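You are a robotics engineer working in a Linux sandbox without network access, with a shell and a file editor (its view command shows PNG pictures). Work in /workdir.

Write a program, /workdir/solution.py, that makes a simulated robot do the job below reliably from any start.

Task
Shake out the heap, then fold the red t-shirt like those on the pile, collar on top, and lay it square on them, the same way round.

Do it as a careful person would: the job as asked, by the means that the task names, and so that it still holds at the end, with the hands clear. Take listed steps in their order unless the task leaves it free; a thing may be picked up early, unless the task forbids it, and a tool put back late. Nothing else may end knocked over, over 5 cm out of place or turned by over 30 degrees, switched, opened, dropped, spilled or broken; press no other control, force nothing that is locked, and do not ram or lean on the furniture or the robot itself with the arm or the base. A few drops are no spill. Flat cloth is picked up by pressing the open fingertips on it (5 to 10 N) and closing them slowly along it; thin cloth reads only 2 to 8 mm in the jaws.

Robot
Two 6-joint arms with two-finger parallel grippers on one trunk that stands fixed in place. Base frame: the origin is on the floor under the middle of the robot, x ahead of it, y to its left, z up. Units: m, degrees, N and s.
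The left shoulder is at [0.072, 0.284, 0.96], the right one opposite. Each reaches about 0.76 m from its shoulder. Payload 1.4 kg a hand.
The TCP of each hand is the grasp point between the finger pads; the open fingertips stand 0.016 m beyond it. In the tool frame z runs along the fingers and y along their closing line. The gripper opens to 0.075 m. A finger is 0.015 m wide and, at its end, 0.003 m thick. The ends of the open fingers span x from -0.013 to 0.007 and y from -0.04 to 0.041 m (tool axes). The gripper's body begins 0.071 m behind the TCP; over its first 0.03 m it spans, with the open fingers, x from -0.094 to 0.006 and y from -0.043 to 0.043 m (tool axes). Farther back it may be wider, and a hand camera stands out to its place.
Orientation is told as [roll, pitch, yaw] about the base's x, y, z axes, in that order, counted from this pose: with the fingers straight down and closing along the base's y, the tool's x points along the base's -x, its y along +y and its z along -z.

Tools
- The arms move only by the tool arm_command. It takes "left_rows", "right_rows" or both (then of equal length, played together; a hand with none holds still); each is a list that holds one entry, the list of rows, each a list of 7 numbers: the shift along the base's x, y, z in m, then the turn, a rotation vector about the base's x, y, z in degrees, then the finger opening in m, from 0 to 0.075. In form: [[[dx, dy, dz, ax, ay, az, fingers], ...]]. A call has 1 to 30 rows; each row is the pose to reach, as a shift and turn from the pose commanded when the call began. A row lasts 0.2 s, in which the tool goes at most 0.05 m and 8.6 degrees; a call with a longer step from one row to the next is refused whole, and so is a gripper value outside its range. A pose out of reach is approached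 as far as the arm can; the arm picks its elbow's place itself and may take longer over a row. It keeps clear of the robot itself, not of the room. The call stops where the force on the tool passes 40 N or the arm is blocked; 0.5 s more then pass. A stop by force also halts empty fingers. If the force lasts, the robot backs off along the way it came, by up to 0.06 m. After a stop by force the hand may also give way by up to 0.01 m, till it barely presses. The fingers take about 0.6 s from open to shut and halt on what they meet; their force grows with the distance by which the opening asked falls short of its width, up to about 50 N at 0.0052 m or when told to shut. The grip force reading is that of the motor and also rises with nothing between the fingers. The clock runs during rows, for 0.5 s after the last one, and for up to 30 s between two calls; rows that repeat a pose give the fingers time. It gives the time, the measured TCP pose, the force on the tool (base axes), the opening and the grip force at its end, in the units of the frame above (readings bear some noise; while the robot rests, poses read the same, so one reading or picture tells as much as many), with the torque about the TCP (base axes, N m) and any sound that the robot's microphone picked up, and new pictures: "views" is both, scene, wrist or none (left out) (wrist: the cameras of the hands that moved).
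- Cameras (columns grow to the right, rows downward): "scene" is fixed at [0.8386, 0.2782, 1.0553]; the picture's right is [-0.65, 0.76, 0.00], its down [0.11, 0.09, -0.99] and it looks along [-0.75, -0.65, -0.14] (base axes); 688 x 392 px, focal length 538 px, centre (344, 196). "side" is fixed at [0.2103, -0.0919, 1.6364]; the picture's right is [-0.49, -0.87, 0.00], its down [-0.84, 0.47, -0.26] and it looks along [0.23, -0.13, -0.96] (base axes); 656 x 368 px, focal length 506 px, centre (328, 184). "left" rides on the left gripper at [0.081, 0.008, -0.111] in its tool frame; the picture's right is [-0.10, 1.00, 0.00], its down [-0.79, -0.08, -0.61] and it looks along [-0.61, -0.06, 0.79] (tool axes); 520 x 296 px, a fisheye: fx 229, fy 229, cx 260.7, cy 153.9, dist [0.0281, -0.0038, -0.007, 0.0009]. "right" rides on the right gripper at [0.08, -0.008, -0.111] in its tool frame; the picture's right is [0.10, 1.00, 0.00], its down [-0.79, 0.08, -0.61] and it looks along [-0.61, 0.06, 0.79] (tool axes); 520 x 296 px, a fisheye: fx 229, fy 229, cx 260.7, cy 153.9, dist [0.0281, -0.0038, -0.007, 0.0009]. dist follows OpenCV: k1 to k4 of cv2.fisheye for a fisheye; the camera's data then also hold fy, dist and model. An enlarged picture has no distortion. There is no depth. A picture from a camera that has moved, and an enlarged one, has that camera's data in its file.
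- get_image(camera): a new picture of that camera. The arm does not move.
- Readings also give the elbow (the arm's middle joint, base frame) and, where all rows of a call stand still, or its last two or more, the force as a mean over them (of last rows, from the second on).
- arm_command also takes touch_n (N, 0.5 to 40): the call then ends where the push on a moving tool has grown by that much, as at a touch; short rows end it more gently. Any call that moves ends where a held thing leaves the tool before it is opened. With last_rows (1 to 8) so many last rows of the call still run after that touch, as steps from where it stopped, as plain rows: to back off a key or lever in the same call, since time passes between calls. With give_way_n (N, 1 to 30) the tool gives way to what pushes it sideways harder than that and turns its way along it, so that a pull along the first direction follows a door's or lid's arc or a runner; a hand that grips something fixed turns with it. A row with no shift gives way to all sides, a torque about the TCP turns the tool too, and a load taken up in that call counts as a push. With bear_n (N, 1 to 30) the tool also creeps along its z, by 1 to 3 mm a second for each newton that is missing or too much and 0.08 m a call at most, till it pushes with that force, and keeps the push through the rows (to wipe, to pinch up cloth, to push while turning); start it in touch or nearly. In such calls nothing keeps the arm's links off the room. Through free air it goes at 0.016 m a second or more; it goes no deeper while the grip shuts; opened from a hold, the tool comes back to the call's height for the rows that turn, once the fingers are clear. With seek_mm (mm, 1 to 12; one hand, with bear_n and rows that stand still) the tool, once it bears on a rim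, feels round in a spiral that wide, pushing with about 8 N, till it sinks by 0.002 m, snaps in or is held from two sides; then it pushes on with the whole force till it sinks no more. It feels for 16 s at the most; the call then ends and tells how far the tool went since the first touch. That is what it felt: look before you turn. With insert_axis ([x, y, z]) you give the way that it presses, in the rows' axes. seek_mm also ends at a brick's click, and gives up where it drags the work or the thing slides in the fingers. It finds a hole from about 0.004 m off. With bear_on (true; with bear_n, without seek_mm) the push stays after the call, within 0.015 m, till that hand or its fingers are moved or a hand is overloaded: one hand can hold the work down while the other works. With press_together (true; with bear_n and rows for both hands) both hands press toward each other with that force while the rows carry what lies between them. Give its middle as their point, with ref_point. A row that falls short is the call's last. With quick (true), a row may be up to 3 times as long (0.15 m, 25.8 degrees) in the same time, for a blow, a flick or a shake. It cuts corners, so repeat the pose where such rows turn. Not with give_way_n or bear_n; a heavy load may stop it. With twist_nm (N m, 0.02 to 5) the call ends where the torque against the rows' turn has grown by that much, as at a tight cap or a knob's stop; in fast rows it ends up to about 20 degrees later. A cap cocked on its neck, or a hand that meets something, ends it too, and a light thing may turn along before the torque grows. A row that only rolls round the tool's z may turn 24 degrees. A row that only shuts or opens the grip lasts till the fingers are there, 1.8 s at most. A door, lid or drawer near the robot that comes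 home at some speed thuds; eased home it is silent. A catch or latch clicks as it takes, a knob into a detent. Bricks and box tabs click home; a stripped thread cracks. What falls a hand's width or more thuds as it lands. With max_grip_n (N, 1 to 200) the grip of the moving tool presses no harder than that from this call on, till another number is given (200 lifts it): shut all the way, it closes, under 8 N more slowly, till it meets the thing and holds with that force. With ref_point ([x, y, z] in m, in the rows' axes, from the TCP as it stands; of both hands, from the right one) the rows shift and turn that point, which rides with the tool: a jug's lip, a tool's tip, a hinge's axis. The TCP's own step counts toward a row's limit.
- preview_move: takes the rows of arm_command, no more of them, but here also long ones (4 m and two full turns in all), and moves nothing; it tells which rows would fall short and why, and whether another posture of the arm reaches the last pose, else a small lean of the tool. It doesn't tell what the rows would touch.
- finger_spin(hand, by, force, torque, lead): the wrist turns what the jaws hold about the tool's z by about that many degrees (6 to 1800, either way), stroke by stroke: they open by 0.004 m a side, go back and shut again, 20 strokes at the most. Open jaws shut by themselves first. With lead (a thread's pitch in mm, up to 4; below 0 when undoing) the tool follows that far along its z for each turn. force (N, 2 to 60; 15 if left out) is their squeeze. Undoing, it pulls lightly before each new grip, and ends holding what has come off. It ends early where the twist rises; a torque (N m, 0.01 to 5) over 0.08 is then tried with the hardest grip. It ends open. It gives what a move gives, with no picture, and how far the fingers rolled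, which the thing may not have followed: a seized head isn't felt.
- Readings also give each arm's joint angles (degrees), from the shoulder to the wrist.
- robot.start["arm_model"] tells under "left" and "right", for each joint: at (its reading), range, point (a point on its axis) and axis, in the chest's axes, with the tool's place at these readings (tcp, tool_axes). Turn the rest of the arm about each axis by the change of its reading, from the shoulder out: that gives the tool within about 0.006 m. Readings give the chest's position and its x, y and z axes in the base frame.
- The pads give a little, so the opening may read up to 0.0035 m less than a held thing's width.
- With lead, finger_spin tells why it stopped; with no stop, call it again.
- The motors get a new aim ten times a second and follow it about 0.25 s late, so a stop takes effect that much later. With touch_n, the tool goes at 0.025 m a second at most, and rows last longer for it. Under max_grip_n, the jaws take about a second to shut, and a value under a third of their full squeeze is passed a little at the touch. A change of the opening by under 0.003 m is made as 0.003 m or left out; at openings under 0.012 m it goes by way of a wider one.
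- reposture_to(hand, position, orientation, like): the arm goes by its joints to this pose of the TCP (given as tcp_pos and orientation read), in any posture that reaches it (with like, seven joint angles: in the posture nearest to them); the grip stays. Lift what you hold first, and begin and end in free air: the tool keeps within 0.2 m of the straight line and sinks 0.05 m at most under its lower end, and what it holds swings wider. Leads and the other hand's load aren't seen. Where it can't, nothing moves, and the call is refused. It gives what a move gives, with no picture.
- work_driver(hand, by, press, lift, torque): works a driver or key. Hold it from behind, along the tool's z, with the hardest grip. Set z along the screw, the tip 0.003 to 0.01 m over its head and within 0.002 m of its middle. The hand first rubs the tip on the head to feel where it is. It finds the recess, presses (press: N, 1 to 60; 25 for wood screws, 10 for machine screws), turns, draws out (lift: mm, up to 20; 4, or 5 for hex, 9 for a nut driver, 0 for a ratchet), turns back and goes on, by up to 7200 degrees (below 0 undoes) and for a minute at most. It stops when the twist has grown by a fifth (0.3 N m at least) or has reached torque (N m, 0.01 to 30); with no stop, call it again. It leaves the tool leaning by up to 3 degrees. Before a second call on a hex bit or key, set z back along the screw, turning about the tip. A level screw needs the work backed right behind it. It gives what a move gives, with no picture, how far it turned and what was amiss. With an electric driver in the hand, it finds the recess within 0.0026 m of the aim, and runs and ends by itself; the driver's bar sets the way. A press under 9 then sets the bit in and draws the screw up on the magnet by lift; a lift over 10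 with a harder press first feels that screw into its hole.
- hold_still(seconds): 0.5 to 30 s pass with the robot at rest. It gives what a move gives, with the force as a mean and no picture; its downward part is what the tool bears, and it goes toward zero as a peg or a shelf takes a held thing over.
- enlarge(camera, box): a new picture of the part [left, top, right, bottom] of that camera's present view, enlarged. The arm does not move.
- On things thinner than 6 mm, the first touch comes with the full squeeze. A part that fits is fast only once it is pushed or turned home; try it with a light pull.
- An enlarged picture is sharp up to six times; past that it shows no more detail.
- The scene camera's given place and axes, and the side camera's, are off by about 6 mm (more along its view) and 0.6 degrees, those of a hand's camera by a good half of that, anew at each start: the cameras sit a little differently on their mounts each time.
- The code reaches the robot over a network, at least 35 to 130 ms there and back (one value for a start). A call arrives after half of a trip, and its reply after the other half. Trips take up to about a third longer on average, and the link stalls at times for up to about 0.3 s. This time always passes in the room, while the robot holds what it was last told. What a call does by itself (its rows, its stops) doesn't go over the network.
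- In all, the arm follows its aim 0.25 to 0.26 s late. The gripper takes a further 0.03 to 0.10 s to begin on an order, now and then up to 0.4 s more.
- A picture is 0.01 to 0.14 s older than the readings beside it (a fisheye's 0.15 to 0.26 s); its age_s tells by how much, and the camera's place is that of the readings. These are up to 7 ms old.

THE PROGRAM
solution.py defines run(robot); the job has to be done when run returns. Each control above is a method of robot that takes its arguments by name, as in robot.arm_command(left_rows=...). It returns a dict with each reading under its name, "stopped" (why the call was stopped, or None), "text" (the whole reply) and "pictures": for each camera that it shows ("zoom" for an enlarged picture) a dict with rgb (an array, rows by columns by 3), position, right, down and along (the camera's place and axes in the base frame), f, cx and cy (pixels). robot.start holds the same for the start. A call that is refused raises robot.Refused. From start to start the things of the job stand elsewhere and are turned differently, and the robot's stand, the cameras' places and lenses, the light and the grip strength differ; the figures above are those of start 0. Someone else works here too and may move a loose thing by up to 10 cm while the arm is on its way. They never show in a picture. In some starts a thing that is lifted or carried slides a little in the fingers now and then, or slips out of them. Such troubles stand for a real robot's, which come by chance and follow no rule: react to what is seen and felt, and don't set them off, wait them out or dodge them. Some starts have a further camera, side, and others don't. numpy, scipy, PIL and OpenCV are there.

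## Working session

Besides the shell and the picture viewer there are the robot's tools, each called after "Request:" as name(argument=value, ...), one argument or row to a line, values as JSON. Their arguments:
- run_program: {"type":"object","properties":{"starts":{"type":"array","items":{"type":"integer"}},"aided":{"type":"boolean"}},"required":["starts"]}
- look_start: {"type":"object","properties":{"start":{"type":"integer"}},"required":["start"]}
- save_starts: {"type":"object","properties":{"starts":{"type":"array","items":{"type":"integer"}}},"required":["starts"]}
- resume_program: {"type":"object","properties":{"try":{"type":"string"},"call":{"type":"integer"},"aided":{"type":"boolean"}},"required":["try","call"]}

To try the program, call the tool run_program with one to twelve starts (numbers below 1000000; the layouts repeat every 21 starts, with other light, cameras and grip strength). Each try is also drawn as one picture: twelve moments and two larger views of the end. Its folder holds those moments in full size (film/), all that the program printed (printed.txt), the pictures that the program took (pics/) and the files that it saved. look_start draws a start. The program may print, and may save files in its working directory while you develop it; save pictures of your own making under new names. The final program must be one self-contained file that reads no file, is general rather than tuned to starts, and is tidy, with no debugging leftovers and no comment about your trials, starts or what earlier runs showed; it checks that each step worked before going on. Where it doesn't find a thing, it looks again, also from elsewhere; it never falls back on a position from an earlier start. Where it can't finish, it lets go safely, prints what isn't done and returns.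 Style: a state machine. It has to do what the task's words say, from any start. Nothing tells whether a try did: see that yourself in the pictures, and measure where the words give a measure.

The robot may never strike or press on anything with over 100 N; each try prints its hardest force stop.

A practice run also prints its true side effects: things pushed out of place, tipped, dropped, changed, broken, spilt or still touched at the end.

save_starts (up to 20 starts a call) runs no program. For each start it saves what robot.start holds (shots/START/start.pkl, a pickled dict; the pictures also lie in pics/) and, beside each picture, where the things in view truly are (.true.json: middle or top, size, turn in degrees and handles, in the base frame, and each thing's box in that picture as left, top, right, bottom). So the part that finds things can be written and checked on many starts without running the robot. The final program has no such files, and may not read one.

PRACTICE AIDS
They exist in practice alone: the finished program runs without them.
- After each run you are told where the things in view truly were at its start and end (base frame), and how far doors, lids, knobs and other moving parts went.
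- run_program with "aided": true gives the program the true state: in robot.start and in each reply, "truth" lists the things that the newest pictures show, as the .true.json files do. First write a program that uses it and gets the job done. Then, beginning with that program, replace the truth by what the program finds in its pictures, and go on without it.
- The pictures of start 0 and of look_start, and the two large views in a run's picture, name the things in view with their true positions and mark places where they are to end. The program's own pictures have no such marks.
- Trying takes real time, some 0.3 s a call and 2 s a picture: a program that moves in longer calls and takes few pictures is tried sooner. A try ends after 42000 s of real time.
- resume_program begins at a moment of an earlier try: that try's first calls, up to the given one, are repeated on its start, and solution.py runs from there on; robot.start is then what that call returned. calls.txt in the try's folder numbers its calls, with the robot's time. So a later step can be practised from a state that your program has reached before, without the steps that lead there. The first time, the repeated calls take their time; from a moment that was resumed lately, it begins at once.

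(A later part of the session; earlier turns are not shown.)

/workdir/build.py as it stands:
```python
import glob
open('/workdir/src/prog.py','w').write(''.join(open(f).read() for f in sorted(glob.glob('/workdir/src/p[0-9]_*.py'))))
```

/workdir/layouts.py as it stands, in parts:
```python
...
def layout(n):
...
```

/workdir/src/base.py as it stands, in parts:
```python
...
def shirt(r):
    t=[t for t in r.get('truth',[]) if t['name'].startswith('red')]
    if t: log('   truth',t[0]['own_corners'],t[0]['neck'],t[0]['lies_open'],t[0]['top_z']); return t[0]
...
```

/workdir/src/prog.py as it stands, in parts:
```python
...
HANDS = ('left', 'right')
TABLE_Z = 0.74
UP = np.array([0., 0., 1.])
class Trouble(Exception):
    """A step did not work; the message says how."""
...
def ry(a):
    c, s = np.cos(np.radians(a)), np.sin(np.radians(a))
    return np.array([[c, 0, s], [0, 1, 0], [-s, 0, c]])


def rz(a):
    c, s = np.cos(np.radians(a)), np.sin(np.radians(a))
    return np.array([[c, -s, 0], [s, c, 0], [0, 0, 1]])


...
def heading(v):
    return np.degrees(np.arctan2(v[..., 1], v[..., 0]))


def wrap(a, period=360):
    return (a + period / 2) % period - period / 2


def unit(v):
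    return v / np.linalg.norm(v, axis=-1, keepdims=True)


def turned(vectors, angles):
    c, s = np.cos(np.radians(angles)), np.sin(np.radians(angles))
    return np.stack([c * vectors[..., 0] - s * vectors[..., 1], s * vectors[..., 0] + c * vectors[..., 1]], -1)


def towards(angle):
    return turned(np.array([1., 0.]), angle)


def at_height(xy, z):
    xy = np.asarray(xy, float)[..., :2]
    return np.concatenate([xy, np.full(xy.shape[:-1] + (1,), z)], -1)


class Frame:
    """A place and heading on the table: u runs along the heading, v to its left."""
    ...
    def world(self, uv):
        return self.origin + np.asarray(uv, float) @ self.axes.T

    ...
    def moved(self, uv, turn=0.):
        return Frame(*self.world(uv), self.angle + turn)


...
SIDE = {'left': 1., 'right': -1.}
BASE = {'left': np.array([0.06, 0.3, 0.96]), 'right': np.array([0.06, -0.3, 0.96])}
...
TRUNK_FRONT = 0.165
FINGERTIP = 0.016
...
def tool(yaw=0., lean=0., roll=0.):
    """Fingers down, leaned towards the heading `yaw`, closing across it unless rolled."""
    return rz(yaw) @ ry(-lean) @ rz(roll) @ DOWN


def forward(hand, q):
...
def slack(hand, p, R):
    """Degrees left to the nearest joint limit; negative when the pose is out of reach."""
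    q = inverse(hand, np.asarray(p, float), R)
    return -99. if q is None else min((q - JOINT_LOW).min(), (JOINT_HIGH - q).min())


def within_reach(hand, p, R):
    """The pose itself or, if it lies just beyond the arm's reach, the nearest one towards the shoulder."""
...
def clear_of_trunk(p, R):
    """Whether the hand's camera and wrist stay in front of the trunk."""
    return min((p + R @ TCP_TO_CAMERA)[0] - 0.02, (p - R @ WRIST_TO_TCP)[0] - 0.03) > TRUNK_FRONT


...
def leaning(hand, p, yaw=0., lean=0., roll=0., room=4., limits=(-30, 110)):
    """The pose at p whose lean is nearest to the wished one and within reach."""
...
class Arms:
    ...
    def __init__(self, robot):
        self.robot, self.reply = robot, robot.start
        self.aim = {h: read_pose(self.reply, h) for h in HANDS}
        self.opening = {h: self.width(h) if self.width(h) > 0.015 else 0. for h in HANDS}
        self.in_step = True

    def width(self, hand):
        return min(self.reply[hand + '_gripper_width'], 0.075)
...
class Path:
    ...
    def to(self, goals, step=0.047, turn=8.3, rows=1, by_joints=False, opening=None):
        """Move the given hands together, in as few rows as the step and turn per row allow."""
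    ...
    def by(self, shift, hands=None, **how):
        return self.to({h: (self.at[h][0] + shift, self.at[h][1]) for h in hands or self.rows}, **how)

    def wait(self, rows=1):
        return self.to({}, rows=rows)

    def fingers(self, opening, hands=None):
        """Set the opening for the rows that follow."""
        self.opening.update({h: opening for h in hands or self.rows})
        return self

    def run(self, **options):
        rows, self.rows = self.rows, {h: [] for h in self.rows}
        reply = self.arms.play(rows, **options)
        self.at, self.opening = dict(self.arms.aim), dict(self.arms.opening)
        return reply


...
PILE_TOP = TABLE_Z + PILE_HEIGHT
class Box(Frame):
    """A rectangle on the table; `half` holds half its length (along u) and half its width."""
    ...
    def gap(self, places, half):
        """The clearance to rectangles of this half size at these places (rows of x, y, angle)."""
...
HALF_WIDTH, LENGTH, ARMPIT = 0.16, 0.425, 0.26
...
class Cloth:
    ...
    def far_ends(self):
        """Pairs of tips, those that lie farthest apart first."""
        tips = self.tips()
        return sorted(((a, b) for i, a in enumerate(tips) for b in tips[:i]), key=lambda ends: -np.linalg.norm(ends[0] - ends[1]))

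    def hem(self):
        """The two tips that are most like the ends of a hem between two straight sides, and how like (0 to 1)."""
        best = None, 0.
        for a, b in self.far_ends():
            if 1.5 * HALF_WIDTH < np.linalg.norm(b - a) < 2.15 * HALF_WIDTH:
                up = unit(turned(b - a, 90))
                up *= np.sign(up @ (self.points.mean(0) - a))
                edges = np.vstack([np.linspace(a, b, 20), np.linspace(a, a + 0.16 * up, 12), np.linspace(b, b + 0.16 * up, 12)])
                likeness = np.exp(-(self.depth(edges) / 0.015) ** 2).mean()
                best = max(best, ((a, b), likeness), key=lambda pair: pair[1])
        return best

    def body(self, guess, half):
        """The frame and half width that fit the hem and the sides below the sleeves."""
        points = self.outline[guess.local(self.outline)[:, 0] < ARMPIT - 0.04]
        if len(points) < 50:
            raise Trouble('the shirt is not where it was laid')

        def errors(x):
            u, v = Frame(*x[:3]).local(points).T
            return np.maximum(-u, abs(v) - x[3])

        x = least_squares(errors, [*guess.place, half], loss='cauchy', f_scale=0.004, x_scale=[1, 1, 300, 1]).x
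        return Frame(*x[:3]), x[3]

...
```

View /workdir/view/a.jpg

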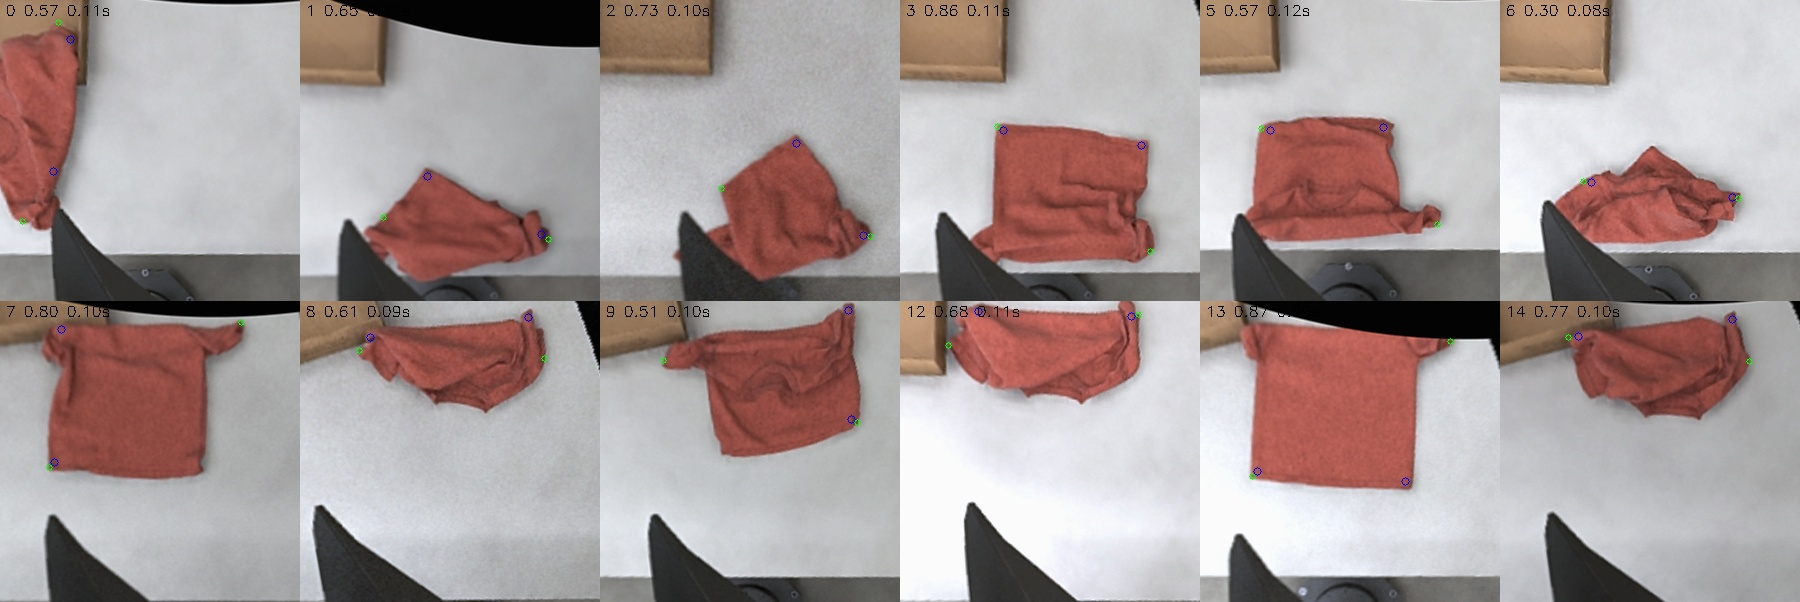

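```bash
cd /workdir && python3 - <<'E'
p=open('src/p5_shirt.py').read()
a=p.index("    def hem(self):"); b=p.index("    def body(")
p=p[:a]+'''    def hem(self, axis):
        """The two tips most like the ends of the hem of a shirt that heads roughly along `axis`, and how like (0 to 1)."""
        best = None, 0.
        for a, b in self.far_ends():
            up = unit(turned(b - a, 90))
            up *= np.sign(up @ (self.points.mean(0) - a))
            if 1.45 * HALF_WIDTH < np.linalg.norm(b - a) < 2.15 * HALF_WIDTH and abs(wrap(heading(up) - axis)) < 30:
                edges = np.vstack([np.linspace(a, b, 20), np.linspace(a, a + 0.12 * up, 10), np.linspace(b, b + 0.12 * up, 10)])
                likeness = np.exp(-(self.depth(edges) / 0.018) ** 2).mean()
                best = max(best, ((a, b), likeness), key=lambda pair: pair[1])
        return best

'''+p[b:]
open('src/p5_shirt.py','w').write(p)
E
cat > src/p6_moves.py <<'E'


# ---------------------------------------------------------- handling cloth

ASIDE = {h: forward(h, [-10, 0, 55, 82, 90, 0]) for h in HANDS}
PINCH_Z = TABLE_Z + 0.002
FOLD_LINE = 0.088
PARCEL_LENGTH = 0.215


def other(hand):
    return HANDS[1 - HANDS.index(hand)]


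def viewpoint(point):
    """The right hand's pose for looking down on this point, past the fingers."""
    outward = np.asarray(point) - BASE['right'][:2]
    past = min(np.degrees(0.19 / np.linalg.norm(outward)), 36)
    return forward('right', [min(heading(outward) + past, 62), 9, 33, 77, 105, -108])


def fingertips_at(hand, point, yaw=0., free=20., lean=0., room=4.):
    """A pose with the fingertips at the point, closing across `yaw` give or take `free`, and fairly upright."""
    options = [(abs(t - lean) + 30 * (d / max(free, 1)) ** 2, yaw + d, t)
               for d in np.arange(-free, free + 1, 5.) for t in range(-30, 47, 2)]
    for _, y, t in sorted(options):
        R = tool(y, t)
        p = np.asarray(point, float) - FINGERTIP * R[:, 2]
        if clear_of_trunk(p, R) and slack(hand, p, R) > room and slack(hand, p + 0.05 * UP, R) > 1:
            return p, R
    raise Trouble(f'the {hand} hand cannot reach {np.round(point, 2)}')


def nearest_to(hand, point, yaw, free, lean=0.):
    """The same, but a point that is too far away is drawn in towards the shoulder."""
    inward = unit(at_height(BASE[hand] - point, 0))
    for distance in np.arange(0.004, 0.15, 0.008):
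        try:
            fingertips_at(hand, point + (distance - 0.008) * inward, yaw, free, lean, room=2)
            return fingertips_at(hand, point + max(distance - 0.004, 0) * inward, yaw, free, lean, room=5)
        except Trouble:
            continue
    raise Trouble(f'the {hand} hand cannot reach {np.round(point, 2)}')


def crosswise(hand, point, axis, tilt=0., aside=20., room=4.):
    """A pose with the fingertips at the point that closes along `axis`.

    The fingers point towards the other hand, to keep the wrists apart, and forward by about `tilt`.
    """
    options = [(abs(t - tilt) + 0.7 * abs(inward - aside), t, inward) for t in range(-30, 91, 3) for inward in range(0, 66, 5)]
    for _, t, inward in sorted(options):
        R = rz(axis) @ ry(-t) @ tool(-90 * SIDE[hand], inward)
        p = np.asarray(point, float) - FINGERTIP * R[:, 2]
        if slack(hand, p, R) > room:
            return p, R
    raise Trouble(f'the {hand} hand cannot reach {np.round(point, 2)}')


def raised(poses, height):
    return {h: (p + height * UP, R) for h, (p, R) in poses.items()}


def pinch(path, poses, opening=0.035, lift=0.015):
    """Press the open fingertips on the cloth, close them along it and raise it a little."""
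    arms, hands = path.arms, list(poses)
    depth = {h: np.interp(np.linalg.norm((p - BASE[h])[:2]), [0.3, 0.5], [0.008, 0.011]) + arms.deeper[h]
             for h, (p, R) in poses.items()}
    path.fingers(opening, hands).to(raised(poses, 0.05), by_joints=True).to(raised(poses, 0.012), step=0.02)
    path.to({h: (p - depth[h] * UP, R) for h, (p, R) in poses.items()}, rows=3).by(-0.0005 * UP, hands)
    try:
        path.run()
        path.by(0.002 * UP, hands, opening=0.014, rows=3).by(0.001 * UP, hands, opening=0.).by(0.003 * UP, hands, rows=3)
        path.by((lift + 0.005) * UP, hands, step=0.02).run()
    except Trouble as trouble:
        for h in hands:
            arms.deeper[h] -= 0.003 * (h in str(trouble) and 'force' in str(trouble))
        raise
    for h in hands:
        if not arms.holds(h):
            arms.deeper[h] = min(arms.deeper[h] + 0.0015, 0.004)
            raise Trouble(f'the {h} hand caught no cloth')


def let_go(path, hands=HANDS, opening=0.03):
    return path.by(0.001 * UP, hands, opening=opening).by(0.002 * UP, hands, rows=2)


def draw_back(path, hands=HANDS):
    return path.to({h: (path.at[h][0] - 0.05 * path.at[h][1][:, 2] + 0.02 * UP, path.at[h][1]) for h in hands}, step=0.03)


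def abreast(x, z, lean, half_span, y=0.):
    return {h: leaning(h, [x, y + SIDE[h] * half_span, z], 0, lean) for h in HANDS}


def lift_and_stretch(arms):
    """Raise the cloth by the two pinches and part the hands until it is taut; returns half their distance."""
    left, right = (arms.aim[h][0] for h in HANDS)
    half_span = np.clip(np.linalg.norm(left - right) / 2, 0.125, 0.22)
    path = arms.path().to(abreast(0.43, 1.04, 45, half_span, (left[1] + right[1]) / 4))
    path.to(abreast(0.45, 1.26, 75, half_span)).run()
    path.to({h: (at_height([0.45, SIDE[h] * 0.27], 1.26), path.at[h][1]) for h in HANDS}, step=0.01).run(touch_n=5)
    return (arms.aim['left'][0][1] - arms.aim['right'][0][1]) / 2 - 0.006


def shake(arms, half_span):
    path = arms.path()
    for x, z in ((0.45, 1.26), (0.52, 1.17), (0.42, 1.29), (0.52, 1.17), (0.42, 1.29)):
        path.to(abreast(x, z, 75, half_span), step=0.149, turn=25).wait(1)
    path.run(quick=True)


def fling(arms, half_span, end_x):
    """Swing the hanging shirt out over the table, draw it down flat towards the robot and let go."""
    path = arms.path()
    path.to(abreast(0.42, 1.0, 40, half_span)) if arms.aim['left'][0][2] < 1 else None
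    path.to(abreast(0.33, 1.22, 70, half_span)).run()
    for x, z, lean in ((0.42, 1.22, 70), (0.55, 1.21, 78), (0.66, 1.17, 82), (0.67, 1.15, 82), (0.67, 1.04, 74),
                       (0.63, 0.91, 54), (0.57, 0.83, 36)):
        path.to(abreast(x, z, lean, half_span), step=0.149, turn=25)
    path.run(quick=True)
    draw_back(let_go(path.to(abreast(end_x, TABLE_Z + 0.028, 10, half_span), step=0.035))).run()


def lay_sideways(arms, near_x, far_x):
    """Lay the hem, held by its corners, in line with the robot's view: the left hand's end far, the right hand's near."""
    def at(near, far, y, z):
        return {'left': leaning('left', [far, y, z], heading(np.array([far, y]) - BASE['left'][:2]), 30),
                'right': leaning('right', [near, y - 0.01, z], 25, 10)}

    path = arms.path().to(abreast(0.42, 1.0, 40, 0.145)).to(at(0.33, 0.55, -0.12, 1.17))
    path.to(at(near_x, far_x - 0.03, -0.2, 1.0)).to(at(near_x, far_x - 0.02, -0.15, 0.84))
    path.to(at(near_x, far_x, 0., TABLE_Z + 0.026), step=0.035)
    draw_back(let_go(path)).run()


def fold_side(arms, shirt, hand, sleeve, hem):
    """Turn the side next to this hand over: it takes the sleeve and the other hand the corner of the hem."""
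    side, helper = SIDE[hand], other(hand)

    def at(angle, above=0., beyond=0.):
        c, s = np.cos(np.radians(angle)), np.sin(np.radians(angle))

        def point(hold, line):
            arm = hold[1] - line
            return at_height(shirt.world([hold[0], side * (line + arm * c - beyond)]), PINCH_Z + above + 0.7 * arm * s)

        return {hand: nearest_to(hand, point(sleeve, FOLD_LINE), shirt.angle, 25 if angle else 15),
                helper: fingertips_at(helper, point(hem, hem[1] - 0.05), shirt.angle + side * (58 + angle / 15), 5, 28 + angle / 20)}

    waiting = leaning(helper, at_height(shirt.world([0.03, -side * 0.2]), 0.9))
    path = arms.path().fingers(0.035).to({hand: at(0, 0.1)[hand], helper: waiting}, by_joints=True)
    pinch(path, at(0), lift=0.012)
    for angle in (50, 90, 130, 165):
        path.to(at(angle, 0.01), step=0.035)
    let_go(path.to(at(180, 0.012, -0.003)), opening=0.025).to(at(180, 0.02, 0.013)).by([-0.01, 0, 0.05], step=0.03)
    path.to({helper: waiting, hand: leaning(hand, at_height(shirt.world([0.22, side * 0.1]), 0.9), 0, 20)}, by_joints=True)
    path.to({hand: leaning(hand, at_height(shirt.world([0.1, side * 0.24]), 0.92))}, by_joints=True).run()


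def across(frame, u, z, half, tilt=0., left_aside=20.):
    """Poses for both hands on the two sides of a strip, closing along it."""
    return {h: crosswise(h, at_height(frame.world([u, SIDE[h] * half]), z), frame.angle, tilt, left_aside if h == 'left' else 20)
            for h in HANDS}


def come_from_the_sides(arms, poses, opening):
    wide = {h: (p + [0, SIDE[h] * 0.05, 0.08], R) for h, (p, R) in poses.items()}
    return arms.path().fingers(opening).to(wide, by_joints=True)


def fold_hem_to_collar(arms, strip, half):
    """Draw the strip nearer by its hem, then turn the hem over to the collar."""
    half, start, end = half - 0.016, 0.012, 0.40
    poses = across(strip, start, PINCH_Z, half)
    path = come_from_the_sides(arms, poses, 0.035)
    pinch(path, poses)
    strip = strip.moved([min(0.225 - strip.origin[0], 0), 0])
    path.to(across(strip, start, 0.765, half), step=0.03)
    for share, z, tilt in ((0.08, 0.83, 0), (0.25, 0.89, -10), (0.5, 0.915, -20), (0.78, 0.87, -30), (0.93, 0.81, -30), (1, 0.78, -30)):
        path.to(across(strip, start + share * (end - start), z, half, tilt), step=0.04)
    let_go(path).to(across(strip, end + 0.025, 0.795, half, -30)).by(0.06 * UP)
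    path.to({h: (path.at[h][0] + [-0.08, SIDE[h] * 0.08, 0.03], path.at[h][1]) for h in HANDS}).run()


def lay_on_pile(arms, fold, z, inward, pile):
    """Lift the folded shirt by its fold and lay it on the pile, the collar first and facing up.

    `fold` lies in the middle of the fold, at height z, and heads away from the robot;
    the shirt lies beyond it (inward 1) or before it (inward -1).
    """
    def at(frame, u, height, tilt):
        return across(frame, u, height, 0.074, tilt, 35)

    poses = at(fold, 0.016 * inward, z + 0.008, 15 * inward)
    path = come_from_the_sides(arms, poses, 0.05)
    pinch(path, poses, opening=0.05, lift=0.02)
    for u, height in ((0.04, 0.13), (0.1, 0.23), (0.08, 0.28)):
        path.to(at(fold, u * inward, z + height, 10), step=0.04)
    collar = pile.moved([PARCEL_LENGTH / 2 + 0.012, 0], 180)
    path.to(at(collar, -0.04, PILE_TOP + PARCEL_LENGTH + 0.02, 10), step=0.04).wait(1)
    path.to(at(collar, -0.035, PILE_TOP + PARCEL_LENGTH - 0.01, 5), step=0.02).wait(2)
    for angle in (20, 40, 60, 78, 90):
        c, s = abs(np.cos(np.radians(angle))), np.sin(np.radians(angle))
        path.to(at(collar, -0.035 + (PARCEL_LENGTH + 0.02) * s ** 1.35,
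                   PILE_TOP + 0.018 + (PARCEL_LENGTH - 0.028) * c ** 1.35, -angle / 3), step=0.03)
    let_go(path.wait(2), opening=0.035).to(at(collar, PARCEL_LENGTH, PILE_TOP + 0.05, -30), step=0.02).by(0.06 * UP)
    path.by([-0.03, 0.12, 0.04], ['left']).run()
E
cat > src/p7_slide.py <<'E'


# ------------------------------------------------ sliding the tray and pile
#
# The pile lies where only the right hand reaches, and only two hands can lay the shirt neatly. So the pile is
# towed in by a fingertip on its top and, once the shirt lies on it, pushed back by two fingertips at its side.
# Either way it runs on an arc whose curvature grows with the distance between its middle and the line of force.
# Places are rows of (x, y, angle).

SHOULDER = BASE['right'][:2]
TOWED_RADIUS, PUSHED_RADIUS = 0.112, 0.095
TOW_AREA = np.array([0.072, 0.053])
PUSH_OPENING = 0.075
TRAY_PARKING = Frame(0.72, -0.29, 0)


def tray_hold(tray):
    """The place on the tray's near wall, towards its right end, and the heading along that wall."""
    return tray.moved([-tray.half[0] + 0.002, -tray.half[1] + 0.045], 90)


def slide_tray(arms, start, end):
    """Pinch the tray's wall at one hold and slide it to another, in a bow round the shirt's heap."""
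    def at(hold, above=0.):
        return {'right': within_reach('right', at_height(hold.origin, TABLE_Z + 0.042 + above), tool(hold.angle, 46))}

    path = arms.path('right').fingers(0.045).to(at(start, 0.08), by_joints=True).to(at(start), step=0.02)
    path.fingers(0.).wait(1).run(max_grip_n=15)
    if not arms.holds('right'):
        raise Trouble("the fingers missed the tray's wall")
    if np.linalg.norm(end.origin - start.origin) > 0.15:
        azimuth = 0.7 * max(heading(hold.origin - SHOULDER) for hold in (start, end))
        path.to(at(Frame(*SHOULDER + 0.63 * towards(azimuth), azimuth + 25), 0.002), step=0.03, turn=6)
    path.to(at(end, 0.002), step=0.03, turn=6).wait(1).run()
    let_go(path, ['right'], 0.04).to(at(end, 0.08), step=0.03).run(max_grip_n=200)


def on_arc(start, end, share):
    """The place after this share of the arc from start to end."""
    turn = end[..., 2] - start[..., 2]
    scale = share * np.sinc(share * turn / 360) / np.sinc(turn / 360)
    chord = turned(end[..., :2] - start[..., :2], (share - 1) * turn / 2) * scale[..., None]
    return start + np.concatenate([chord, share * turn[..., None]], -1)


def course_of(start, end):
    """The way that the pile's middle goes along the arc, in the pile's own axes, and its turn in radians."""
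    turn = end[..., 2] - start[..., 2]
    return turned(end[..., :2] - start[..., :2], -start[..., 2] - turn / 2) / np.sinc(turn / 360)[..., None], np.radians(turn)


def tow_holds(start, end, half):
    """Where on the pile to press for each arc, and a cost that is infinite where it can't be done."""
    course, turn = course_of(start, end)
    length = np.linalg.norm(course, axis=-1) + 1e-9
    course = course / length[..., None]
    ahead = np.linspace(-0.06, 0.08, 8)[:, None]
    holds = ahead[..., None] * course + (TOWED_RADIUS ** 2 * turn / length)[..., None] * course[..., ::-1] * [1, -1]
    costs = np.where((abs(holds) < TOW_AREA).all(-1), length * (2 + 40 * np.maximum(0.03 - ahead, 0)), np.inf)
    for share in (0, 0.5, 1):
        place = on_arc(start, end, share)
        point = place[..., :2] + turned(holds, place[..., 2])
        reach = np.linalg.norm(point - SHOULDER, axis=-1)
        costs += np.where((point[..., 0] > 0.28) & (reach < 0.675), 4 * np.maximum(reach - 0.58, 0), np.inf)
    best = costs.argmin(0), np.arange(len(turn))
    return holds[best], costs[best]


def push_holds(start, end, half):
    """Where on the pile's side, and heading which way, to push for each arc, and the cost."""
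    course, turn = course_of(start, end)
    face = np.round(heading(course) / 90)
    ahead, aside = (turned(course, -90 * face) + 1e-9).T
    depth, width = np.where(face % 2, half[1], half[0]), np.where(face % 2, half[0], half[1])
    line = -(PUSHED_RADIUS ** 2 * turn + depth * aside) / ahead
    offset = np.clip(line, 0.058 - width, width - 0.058)
    holds = np.column_stack([turned(np.column_stack([-depth, offset]), 90 * face), 90 * face])
    slant, beside = abs(aside / ahead) / 0.45, abs(line - offset) / 0.025
    costs = np.where((slant < 1) & (beside < 1), 2 * ahead + 0.5 * slant ** 4 + 0.5 * beside ** 4, np.inf)
    for share in (0, 0.5, 1):
        place = on_arc(start, end, share)
        point, direction = place[..., :2] + turned(holds[:, :2], place[..., 2]), place[..., 2] + holds[:, 2]
        across_arm = abs(wrap(direction - heading(point - SHOULDER)))
        spare = np.interp(across_arm, [20, 40, 60, 80, 96, 100], [0.67, 0.645, 0.6, 0.54, 0.5, 0]) - np.linalg.norm(point - SHOULDER, axis=-1)
        behind = point[:, 0] - 0.19 * np.cos(np.radians(direction)) * (1 if share == 0 else 0.8)
        costs += np.where((spare > 0) & (behind > TRUNK_FRONT + 0.02), 5 * np.maximum(0.03 - spare, 0), np.inf)
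    return holds, costs


def plan_slide(pile, goal, tolerance, holds_for, allowed):
    """The first arc, as (hold, end), of the cheapest way over random places to the goal; None if staying is best."""
    random = np.random.default_rng(0)
    way = (goal - pile.place) * [1, 1, 0]
    between = pile.place + random.uniform(0, 1, (700, 1)) * way + random.uniform(-1, 1, (700, 3)) * [0.13, 0.13, 180]
    places = np.vstack([goal, goal + random.normal(size=(150, 3)) * tolerance, goal + random.normal(size=(60, 3)) * [0.05, 0.05, 25], between])
    places = np.vstack([pile.place, places[allowed(places)]])
    steps = places - places[:, None]
    steps[..., 2] = wrap(steps[..., 2])
    length, turn = np.linalg.norm(steps[..., :2], axis=-1), abs(steps[..., 2])
    i, j = np.nonzero((length < 0.3) & (turn < np.minimum(700 * length, 100)))
    starts, ends = places[i], places[i] + steps[i, j]
    holds, costs = holds_for(starts, ends, pile.half)
    costs[~(allowed(on_arc(starts, ends, 0.33)) & allowed(on_arc(starts, ends, 0.67)))] = np.inf
    off = places - goal
    off[:, 2] = wrap(off[:, 2])
    staying = ((off / tolerance) ** 2).sum(1)
    to_go = staying.copy()
    for _ in range(6):
        np.minimum.at(to_go, i, 1 + costs + to_go[j])
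    first = np.where(i == 0, 1 + costs + to_go[j], np.inf)
    best = first.argmin()
    return (holds[best], ends[best]) if first[best] < staying[0] else None


def tow(arms, hold, start, end):
    """Press on the pile at `hold` and lead it along the arc, turning the fingers with it."""
    places = [on_arc(start, end, share) for share in np.linspace(0, 1, 7)]
    points = [Frame(*place).world(hold) for place in places]
    spin = np.array([place[2] - heading(point - SHOULDER) for place, point in zip(places, points)])

    def at(i, above=None):
        outward = points[i] - SHOULDER
        depth = np.interp(np.linalg.norm(outward), [0.25, 0.33, 0.48, 0.62], [0.012, 0.018, 0.027, 0.038])
        for lean in range(10, 60, 2):
            R = tool(heading(outward), lean, np.clip(spin[i] - spin[3], -60, 60))
            p = at_height(points[i], PILE_TOP) - FINGERTIP * R[:, 2]
            if slack('right', p - depth * UP, R) > 4:
                break
        return {'right': (p + (-depth if above is None else above) * UP, R)}

    path = arms.path('right').fingers(0.)
    path.to(at(0, 0.08), by_joints=True).to(at(0, 0.012), step=0.025).to(at(0), step=0.015).wait(1)
    for i in range(1, len(points)):
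        path.to(at(i), step=0.03)
    path.wait(1).to(at(-1, 0.02), step=0.02).to(at(-1, 0.08)).run()


def push(arms, hold, start, end):
    """Push the pile's lowest shirt with both open fingertips along the arc."""
    def at(share, back=0., above=0.):
        contact = Frame(*on_arc(start, end, share)).moved(hold[:2], hold[2])
        for lean in sorted(range(20, 47, 2), key=lambda t: abs(t - 38)):
            R = tool(contact.angle, lean)
            tips = contact.world([-back - 0.013 * np.cos(np.radians(lean)), 0])
            p = at_height(tips, TABLE_Z + 0.009 + above) - FINGERTIP * R[:, 2]
            if slack('right', p, R) > 3:
                return {'right': (p, R)}
        return {'right': (p + 0., tool(contact.angle, 40))}

    path = arms.path('right').fingers(PUSH_OPENING)
    path.to(at(0, 0.035, 0.12), by_joints=True).to(at(0, 0.035, 0.03), step=0.035).to(at(0, 0.035), step=0.015).run()
    path.to(at(0), step=0.02).run()
    for share in np.linspace(0, 1, 7)[1:]:
        path.to(at(share, -0.005 * share), step=0.025, turn=6)
        if share in (0.5, 1): path.run()
    path.to(at(1, 0.03, 0.01), step=0.025).to(at(1, 0.04, 0.12)).run()
E
sed -i 's/        self.in_step = True\n\n    def width//' src/p2_arms.py && python3 - <<'E'
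p=open('/workdir/src/p2_arms.py').read()
p=p.replace('''        self.in_step = True

    def width''','''        self.in_step, self.deeper = True, {h: 0. for h in HANDS}

    def width''')
open('/workdir/src/p2_arms.py','w').write(p)
E
python3 build.py && cat > /tmp/t7.py <<'E'
import sys,glob; sys.path.insert(0,'/workdir/src'); sys.path.insert(0,'/workdir')
from dev import *
from prog import *
from layouts import layout
rng=np.random.default_rng(1); half=np.array([.108,.09])
tray=Box(.805,-.39,-90,[.1,.13]); parcel=Box(.55,0,0,[.115,.095])
for n in range(16):
    T=layout(n); y=T['folded yellow t-shirt']; home=np.array([*y['centre'][:2],wrap(y['yaw']+90)]); near=round(T['red t-shirt']['centre'][0]*20)/20-.1
    o=f'{n} {home}'; p=home.copy(); t=time.time(); K=0
    for name,goal,tol,f,obs in(('tow',np.array([.46,-.225,178]),np.array([.02,.015,4]),tow_holds,[tray,parcel]),('push',home,np.array([.014,.014,7]),push_holds,[tray])):
        allowed=lambda q:np.all([b.gap(q,half)>.015 for b in obs],0)&(q[:,0]>near+.05)
        turns=[]
        for k in range(10):
            plan=plan_slide(Box(*p,half),goal,tol,f,allowed); K+=1
            if plan is None: break
            d=plan[1]-p; turns.append(int(d[2])); s=min(np.linalg.norm(d[:2])/.2,1)
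            p=plan[1]+rng.normal(size=3)*[.01,.01,5]*s
        e=p-goal; o+=f' | {name} {turns} err {e[0]:.3f} {e[1]:.3f} {wrap(e[2]):.0f}'
    print(o,f'{(time.time()-t)/K:.2f}s')
E
python3 /tmp/t7.py
```

```text
0 [ 0.468 -0.65   2.   ] | tow [92, 80, -1] err -0.001 0.001 0 | push [-28, -11, -12] err 0.091 0.469 123 0.44s
1 [ 0.466 -0.735 20.   ] | tow [67, 90, -3] err -0.001 -0.004 1 | push [] err -0.007 0.506 159 0.63s
2 [  0.556  -0.815 -31.   ] | tow [-62, -90, 2] err 0.002 0.001 0 | push [] err -0.094 0.591 -151 0.57s
3 [ 0.557 -0.794 27.   ] | tow [26, 67, 59] err -0.001 -0.009 -0 | push [-28, -11] err -0.010 0.603 109 0.68s
4 [ 0.556 -0.779 20.   ] | tow [-47, -64, -91] err -0.000 -0.012 -2 | push [-28, -11] err -0.018 0.585 112 0.45s
5 [ 0.502 -0.759 28.   ] | tow [54, 58, 45] err -0.006 0.006 1 | push [-28, 5] err 0.068 0.546 126 0.55s
6 [ 0.523 -0.758 17.   ] | tow [-99, -93, 3] err -0.000 0.000 0 | push [] err -0.063 0.533 161 0.46s
7 [  0.463  -0.747 -11.   ] | tow [-99, -70, 6, 4] err 0.002 0.003 -1 | push [-28, 32] err 0.130 0.596 -169 0.47s
8 [  0.401  -0.653 -20.   ] | tow [-82, -75] err -0.003 0.001 5 | push [] err 0.056 0.429 -157 0.65s
9 [  0.624  -0.702 -24.   ] | tow [-60, -94, -3] err 0.001 -0.001 -1 | push [] err -0.163 0.476 -159 0.41s
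10 [ 0.553 -0.8   -7.   ] | tow [-38, -82, -44] err -0.004 -0.003 2 | push [] err -0.097 0.572 -173 0.36s
11 [ 0.682 -0.698  4.   ] | tow [20, 36, 54, 71] err 0.015 -0.001 -0 | push [-12, -12] err -0.087 0.525 146 0.37s
12 [ 0.437 -0.66  22.   ] | tow [93, 68, -5] err 0.004 0.006 1 | push [] err 0.027 0.441 157 0.56s
13 [ 0.571 -0.627 21.   ] | tow [67, 90] err -0.006 0.002 4 | push [-28, 5] err 0.008 0.452 138 0.41s
14 [  0.455  -0.719 -15.   ] | tow [-99, -68, 2] err -0.001 0.001 1 | push [] err 0.004 0.495 -166 0.49s
15 [ 0.534 -0.721 18.   ] | tow [83, 81, 5] err -0.001 0.000 -1 | push [-28, -11] err 0.011 0.528 122 0.48s
```

```bash
cd /workdir && python3 - <<'E'
p=open('src/p7_slide.py').read()
a=p.index("def push_holds("); b=p.index("def plan_slide(")
p=p[:a]+'''def push_holds(start, end, half):
    """For each arc: where on the pile's side to push, heading which way and with which roll of the hand; and the cost."""
    course, turn = course_of(start, end)
    face = np.round(heading(course) / 90)
    ahead, aside = (turned(course, -90 * face) + 1e-9).T
    depth, width = np.where(face % 2, half[1], half[0]), np.where(face % 2, half[0], half[1])
    line = -(PUSHED_RADIUS ** 2 * turn + depth * aside) / ahead
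    offset = np.clip(line, 0.058 - width, width - 0.058)
    hold = turned(np.column_stack([-depth, offset]), 90 * face)
    slant, beside = abs(aside / ahead) / 0.45, abs(line - offset) / 0.025
    costs = np.where((slant < 1) & (beside < 1), 2 * ahead + 0.5 * slant ** 4 + 0.5 * beside ** 4, np.inf) + [[0], [0.3]]
    for share in (0, 0.5, 1):
        place = on_arc(start, end, share)
        point, direction = place[:, :2] + turned(hold, place[:, 2]), place[:, 2] + 90 * face
        across_arm = abs(wrap(direction - heading(point - SHOULDER)))
        spare = np.array([np.interp(across_arm, *reach) for reach in PUSH_REACH]) - np.linalg.norm(point - SHOULDER, axis=-1)
        behind = point[:, 0] - (0.16 if share else 0.19) * np.cos(np.radians(direction))
        costs += np.where((spare > 0) & (behind > TRUNK_FRONT + 0.02), 5 * np.maximum(0.03 - spare, 0), np.inf)
    return np.column_stack([hold, 90 * face, 180 * costs.argmin(0)]), costs.min(0)


'''+p[b:]
p=p.replace('''PUSH_OPENING = 0.075
''','''PUSH_REACH = (([20, 40, 60, 80, 94, 98], [0.675, 0.65, 0.605, 0.545, 0.51, 0]),
              ([58, 62, 80, 100, 120, 140, 160], [0, 0.59, 0.54, 0.485, 0.44, 0.405, 0.38]))
''').replace("fingers(PUSH_OPENING)","fingers(0.075)")
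p=p.replace('''        for lean in sorted(range(20, 47, 2), key=lambda t: abs(t - 38)):
            R = tool(contact.angle, lean)
            tips = contact.world([-back - 0.013 * np.cos(np.radians(lean)), 0])
            p = at_height(tips, TABLE_Z + 0.009 + above) - FINGERTIP * R[:, 2]
            if slack('right', p, R) > 3:
                return {'right': (p, R)}
        return {'right': (p + 0., tool(contact.angle, 40))}
''','''        tips = at_height(contact.world([-back - (0.006 if hold[3] else 0.01), 0]), TABLE_Z + 0.009 + above)
        poses = [(tips - FINGERTIP * R[:, 2], R) for R in (tool(contact.angle, lean, hold[3]) for lean in leans)]
        return {'right': next((pose for pose in poses if slack('right', *pose) > 3), poses[0])}
''').replace('''    """Push the pile's lowest shirt with both open fingertips along the arc."""
''','''    """Push the pile's lowest shirt with both open fingertips along the arc."""
    leans = range(30, 13, -2) if hold[3] else sorted(range(18, 47, 2), key=lambda lean: abs(lean - 38))

''')
open('src/p7_slide.py','w').write(p)
E
python3 build.py && sed -i 's/np.array(\[.46,-.225,178\])/np.array([float(sys.argv[1]),float(sys.argv[2]),179])/' /tmp/t7.py && python3 /tmp/t7.py .44 -.235
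```

```text
0 [ 0.468 -0.65   2.   ] | tow [92, 81, -1] err -0.001 0.001 0 | push [-15, -28, -49, -33, -50] err -0.002 0.009 3 0.53s
1 [ 0.466 -0.735 20.   ] | tow [67, 92] err -0.004 0.002 1 | push [-57, -65, -38] err 0.020 -0.002 1 0.65s
2 [  0.556  -0.815 -31.   ] | tow [-62, -28, -55] err 0.001 0.000 -3 | push [-1, 87, 66] err 0.009 -0.011 5 0.61s
3 [ 0.557 -0.794 27.   ] | tow [18, 88, 50] err 0.001 0.004 -3 | push [-21, -12, -67, -14, -7, -16] err 0.000 -0.011 2 0.69s
4 [ 0.556 -0.779 20.   ] | tow [-47, -57, -94] err 0.004 0.005 0 | push [18, 0, 65, 95, 23] err 0.001 -0.002 -2 0.46s
5 [ 0.502 -0.759 28.   ] | tow [74, 80] err 0.001 -0.002 4 | push [-51, -62, -11, -22] err -0.021 -0.033 -0 0.61s
6 [ 0.523 -0.758 17.   ] | tow [-99, -93] err -0.005 -0.003 3 | push [-62, -49, -47] err 0.000 -0.006 -3 0.61s
7 [  0.463  -0.747 -11.   ] | tow [-99, -69] err 0.005 -0.004 -1 | push [18, 65, 14, 72] err -0.008 0.001 -7 0.74s
8 [  0.401  -0.653 -20.   ] | tow [-89, -70] err -0.006 0.002 3 | push [-62, -78, -62] err 0.001 -0.000 1 0.79s
9 [  0.624  -0.702 -24.   ] | tow [-78, -75, -5] err 0.001 -0.002 1 | push [18, -11, 94, 54] err 0.006 -0.018 0 0.53s
10 [ 0.553 -0.8   -7.   ] | tow [-28, -60, -94, -1] err -0.001 -0.000 -1 | push [18, 65, 16, 14, 62] err 0.008 -0.001 -1 0.45s
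11 [ 0.682 -0.698  4.   ] | tow [20, 26, 67, 58, 5, 5] err 0.001 -0.001 -0 | push [16, 0, 83, 84, 1] err 0.001 0.003 -2 0.42s
12 [ 0.437 -0.66  22.   ] | tow [93, 63] err 0.004 -0.002 -4 | push [16, -12, -2, -12, -38, -36, -7] err 0.031 0.003 38 0.76s
13 [ 0.571 -0.627 21.   ] | tow [67, 94] err 0.004 0.002 -3 | push [18, -18, 0, -18, -28, -49, -52] err 0.008 -0.003 3 0.48s
14 [  0.455  -0.719 -15.   ] | tow [-89, -84] err -0.006 -0.008 -2 | push [16, 30, 9, 9, 36] err -0.140 -0.052 -65 0.63s
15 [ 0.534 -0.721 18.   ] | tow [83, 75] err -0.013 0.006 -0 | push [18, 0, 65, 24, 83, 9] err 0.009 -0.018 -5 0.63s
```

```bash
cd /workdir && python3 - <<'E'
p=open('src/p7_slide.py').read()
a=p.index("def plan_slide("); b=p.index("def tow(")
p=p[:a]+'''def plan_slide(pile, goal, tolerance, holds_for, allowed):
    """The first arc, as (hold, end), of the cheapest way to the goal; None if it is best to stay.

    Random arcs are added backwards from the goal; of the places they start at, the best in each neighbourhood is kept.
    """
    def arcs(starts, ends):
        holds, costs = holds_for(starts, ends, pile.half)
        free = allowed(on_arc(starts, ends, 0.33)) & allowed(on_arc(starts, ends, 0.67)) & allowed(ends)
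        length, turn = np.linalg.norm((ends - starts)[:, :2], axis=1), abs(ends - starts)[:, 2]
        return holds, np.where(free & (length < 0.3) & (turn < 100), 1 + costs, np.inf)

    def off_goal(places):
        off = places - goal
        return ((off[..., :2] / tolerance[:2]) ** 2).sum(-1) + (wrap(off[..., 2]) / tolerance[2]) ** 2

    random = np.random.default_rng(0)
    close = goal + random.normal(size=(1500, 3)) * tolerance * random.uniform(0, 2, (1500, 1))
    places, to_go = close, off_goal(close)
    for _ in range(5):
        parents = random.integers(len(places), size=20000)
        length = random.uniform(0.02, 0.3, len(parents))
        turn = random.uniform(-1, 1, len(parents)) * np.minimum(750 * length, 100)
        starts = places[parents] + np.column_stack([length[:, None] * towards(random.uniform(0, 360, len(parents))), turn])
        places, to_go = np.vstack([places, starts]), np.r_[to_go, to_go[parents] + arcs(starts, places[parents])[1]]
        order = np.argsort(to_go)[:np.isfinite(to_go).sum()]
        cells = np.round(places[order] / [0.02, 0.02, 10]) @ [1e6, 1e3, 1]
        keep = order[np.unique(cells, return_index=True)[1]]
        places, to_go = places[keep], to_go[keep]
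    ends, to_go = np.vstack([close, places]), np.r_[off_goal(close), to_go]
    ends[:, 2] = pile.angle + wrap(ends[:, 2] - pile.angle)
    holds, costs = arcs(np.broadcast_to(pile.place, ends.shape), ends)
    best = (costs + to_go).argmin()
    return (holds[best], ends[best]) if costs[best] + to_go[best] < off_goal(pile.place) else None


'''+p[b:]
open('src/p7_slide.py','w').write(p)
E
python3 build.py && python3 /tmp/t7.py .44 -.235
```

```text
0 [ 0.468 -0.65   2.   ] | tow [-86, -97, -2] err -0.001 0.001 0 | push [] err -0.029 0.416 177 0.50s
1 [ 0.466 -0.735 20.   ] | tow [83, 72] err -0.007 -0.002 -2 | push [-44, -69] err -0.061 0.057 41 0.42s
2 [  0.556  -0.815 -31.   ] | tow [-67, -87, 0] err -0.001 0.000 0 | push [-10, 87, 72] err -0.005 -0.016 1 0.42s
3 [ 0.557 -0.794 27.   ] | tow [45, 43, 66] err 0.001 0.000 -2 | push [-38, -58, -51] err 0.004 -0.007 3 0.42s
4 [ 0.556 -0.779 20.   ] | tow [24, 75, 65] err -0.010 0.002 -2 | push [22, 67, 85, 35] err 0.004 -0.002 -4 0.28s
5 [ 0.502 -0.759 28.   ] | tow [64, 82, 5] err 0.001 0.000 -0 | push [-43, -68, -38] err 0.002 0.005 -3 0.30s
6 [ 0.523 -0.758 17.   ] | tow [65, 97, 1] err -0.001 0.003 3 | push [-52, -50, -50] err 0.007 0.001 2 0.37s
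7 [  0.463  -0.747 -11.   ] | tow [-87, -78, -3] err 0.001 -0.001 -1 | push [-21, 30, -15, 28, 59, 99] err -0.001 -0.012 -6 0.33s
8 [  0.401  -0.653 -20.   ] | tow [-79, -81] err 0.005 -0.004 -1 | push [] err 0.044 0.414 -162 0.36s
9 [  0.624  -0.702 -24.   ] | tow [-80, -71, 4] err -0.003 0.003 0 | push [21, 71, 68] err -0.005 0.003 3 0.30s
10 [ 0.553 -0.8   -7.   ] | tow [-74, -99] err -0.006 -0.002 0 | push [5, 67, 99] err -0.011 0.008 4 0.27s
11 [ 0.682 -0.698  4.   ] | tow [22, 91, 70, 6] err 0.001 -0.004 -0 | push [24, 51, 97, 0] err 0.008 -0.005 0 0.32s
12 [ 0.437 -0.66  22.   ] | tow [78, 84, 1] err 0.001 -0.001 -0 | push [] err 0.004 0.424 157 0.47s
13 [ 0.571 -0.627 21.   ] | tow [60, 99, 3] err 0.006 0.005 -1 | push [-43, -52, -59] err -0.007 -0.005 1 0.46s
14 [  0.455  -0.719 -15.   ] | tow [-84, -71, 5] err -0.011 -0.003 -2 | push [] err -0.026 0.481 -168 0.52s
15 [ 0.534 -0.721 18.   ] | tow [78, 81, 3] err -0.002 0.001 -0 | push [16, -45, 0, -17, -69, -43] err 0.001 -0.007 0 0.40s
```

```bash
cd /workdir && sed -i 's/np.array(\[float(sys.argv\[1\]),/np.array([max(float(sys.argv[1]),near+.09),/' /tmp/t7.py && python3 /tmp/t7.py .40 -.235 | cut -d'|' -f1,3 & cd /workdir; sleep 1; python3 /tmp/t7.py .38 -.18 | cut -d'|' -f1,3 > /tmp/o2; wait; cat /tmp/o2
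```

```text
0 [ 0.468 -0.65   2.   ] | push [] err -0.069 0.416 177 0.36s
1 [ 0.466 -0.735 20.   ] | push [-53, -73, -23, -7] err -0.011 -0.008 -0 0.26s
2 [  0.556  -0.815 -31.   ] | push [5, 90, 57] err 0.001 0.000 -2 0.31s
3 [ 0.557 -0.794 27.   ] | push [-64, -28, -51] err 0.000 0.002 -4 0.30s
4 [ 0.556 -0.779 20.   ] | push [20, 65, 86, 34] err 0.005 0.001 -0 0.29s
5 [ 0.502 -0.759 28.   ] | push [-42] err -0.121 0.244 113 0.34s
6 [ 0.523 -0.758 17.   ] | push [-49, -62, -50] err 0.013 -0.009 -6 0.29s
7 [  0.463  -0.747 -11.   ] | push [3, 70, 99] err -0.001 -0.012 -6 0.36s
8 [  0.401  -0.653 -20.   ] | push [-88, -1, -27, -79] err -0.008 0.002 -12 0.36s
9 [  0.624  -0.702 -24.   ] | push [7, 70, 76] err 0.001 -0.000 1 0.38s
10 [ 0.553 -0.8   -7.   ] | push [5, 73, 13, 90] err 0.010 -0.021 -2 0.38s
11 [ 0.682 -0.698  4.   ] | push [16, 78, 90, 5] err -0.004 -0.002 -2 0.40s
12 [ 0.437 -0.66  22.   ] | push [-60, -66, -9, -17] err 0.011 0.001 -5 0.36s
13 [ 0.571 -0.627 21.   ] | push [-13, -32, -55, -56] err 0.002 -0.004 2 0.31s
14 [  0.455  -0.719 -15.   ] | push [] err -0.056 0.487 -167 0.39s
15 [ 0.534 -0.721 18.   ] | push [-52, -55, -39] err 0.004 0.005 -1 0.32s
0 [ 0.468 -0.65   2.   ] | push [] err -0.092 0.459 176 0.47s
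1 [ 0.466 -0.735 20.   ] | push [-59, -72, -27] err -0.006 -0.002 0 0.40s
2 [  0.556  -0.815 -31.   ] | push [21, 54, 71] err -0.004 -0.016 1 0.41s
3 [ 0.557 -0.794 27.   ] | push [-45, -66, -37] err 0.009 -0.011 5 0.41s
4 [ 0.556 -0.779 20.   ] | push [20, 58, 97, 24] err 0.001 -0.005 -2 0.31s
5 [ 0.502 -0.759 28.   ] | push [-47, -65, -19] err 0.003 -0.006 4 0.29s
6 [ 0.523 -0.758 17.   ] | push [4, 85, 95, 22] err 0.000 -0.002 -3 0.32s
7 [  0.463  -0.747 -11.   ] | push [13, 61] err 0.011 0.173 -104 0.31s
8 [  0.401  -0.653 -20.   ] | push [-89, -1, -27, -79] err -0.008 0.002 -12 0.26s
9 [  0.624  -0.702 -24.   ] | push [27, 57, 67] err 0.001 -0.000 1 0.28s
10 [ 0.553 -0.8   -7.   ] | push [9, 74, 13, 90] err 0.010 -0.021 -2 0.34s
11 [ 0.682 -0.698  4.   ] | push [15, 78, 90, 5] err -0.004 -0.002 -2 0.29s
12 [ 0.437 -0.66  22.   ] | push [-60, -66, -9, -17] err 0.011 0.001 -5 0.27s
13 [ 0.571 -0.627 21.   ] | push [-39, -71, -41, 0] err 0.001 -0.002 1 0.27s
14 [  0.455  -0.719 -15.   ] | push [] err -0.070 0.517 -169 0.35s
15 [ 0.534 -0.721 18.   ] | push [22, -34] err -0.124 0.160 129 0.31s
```

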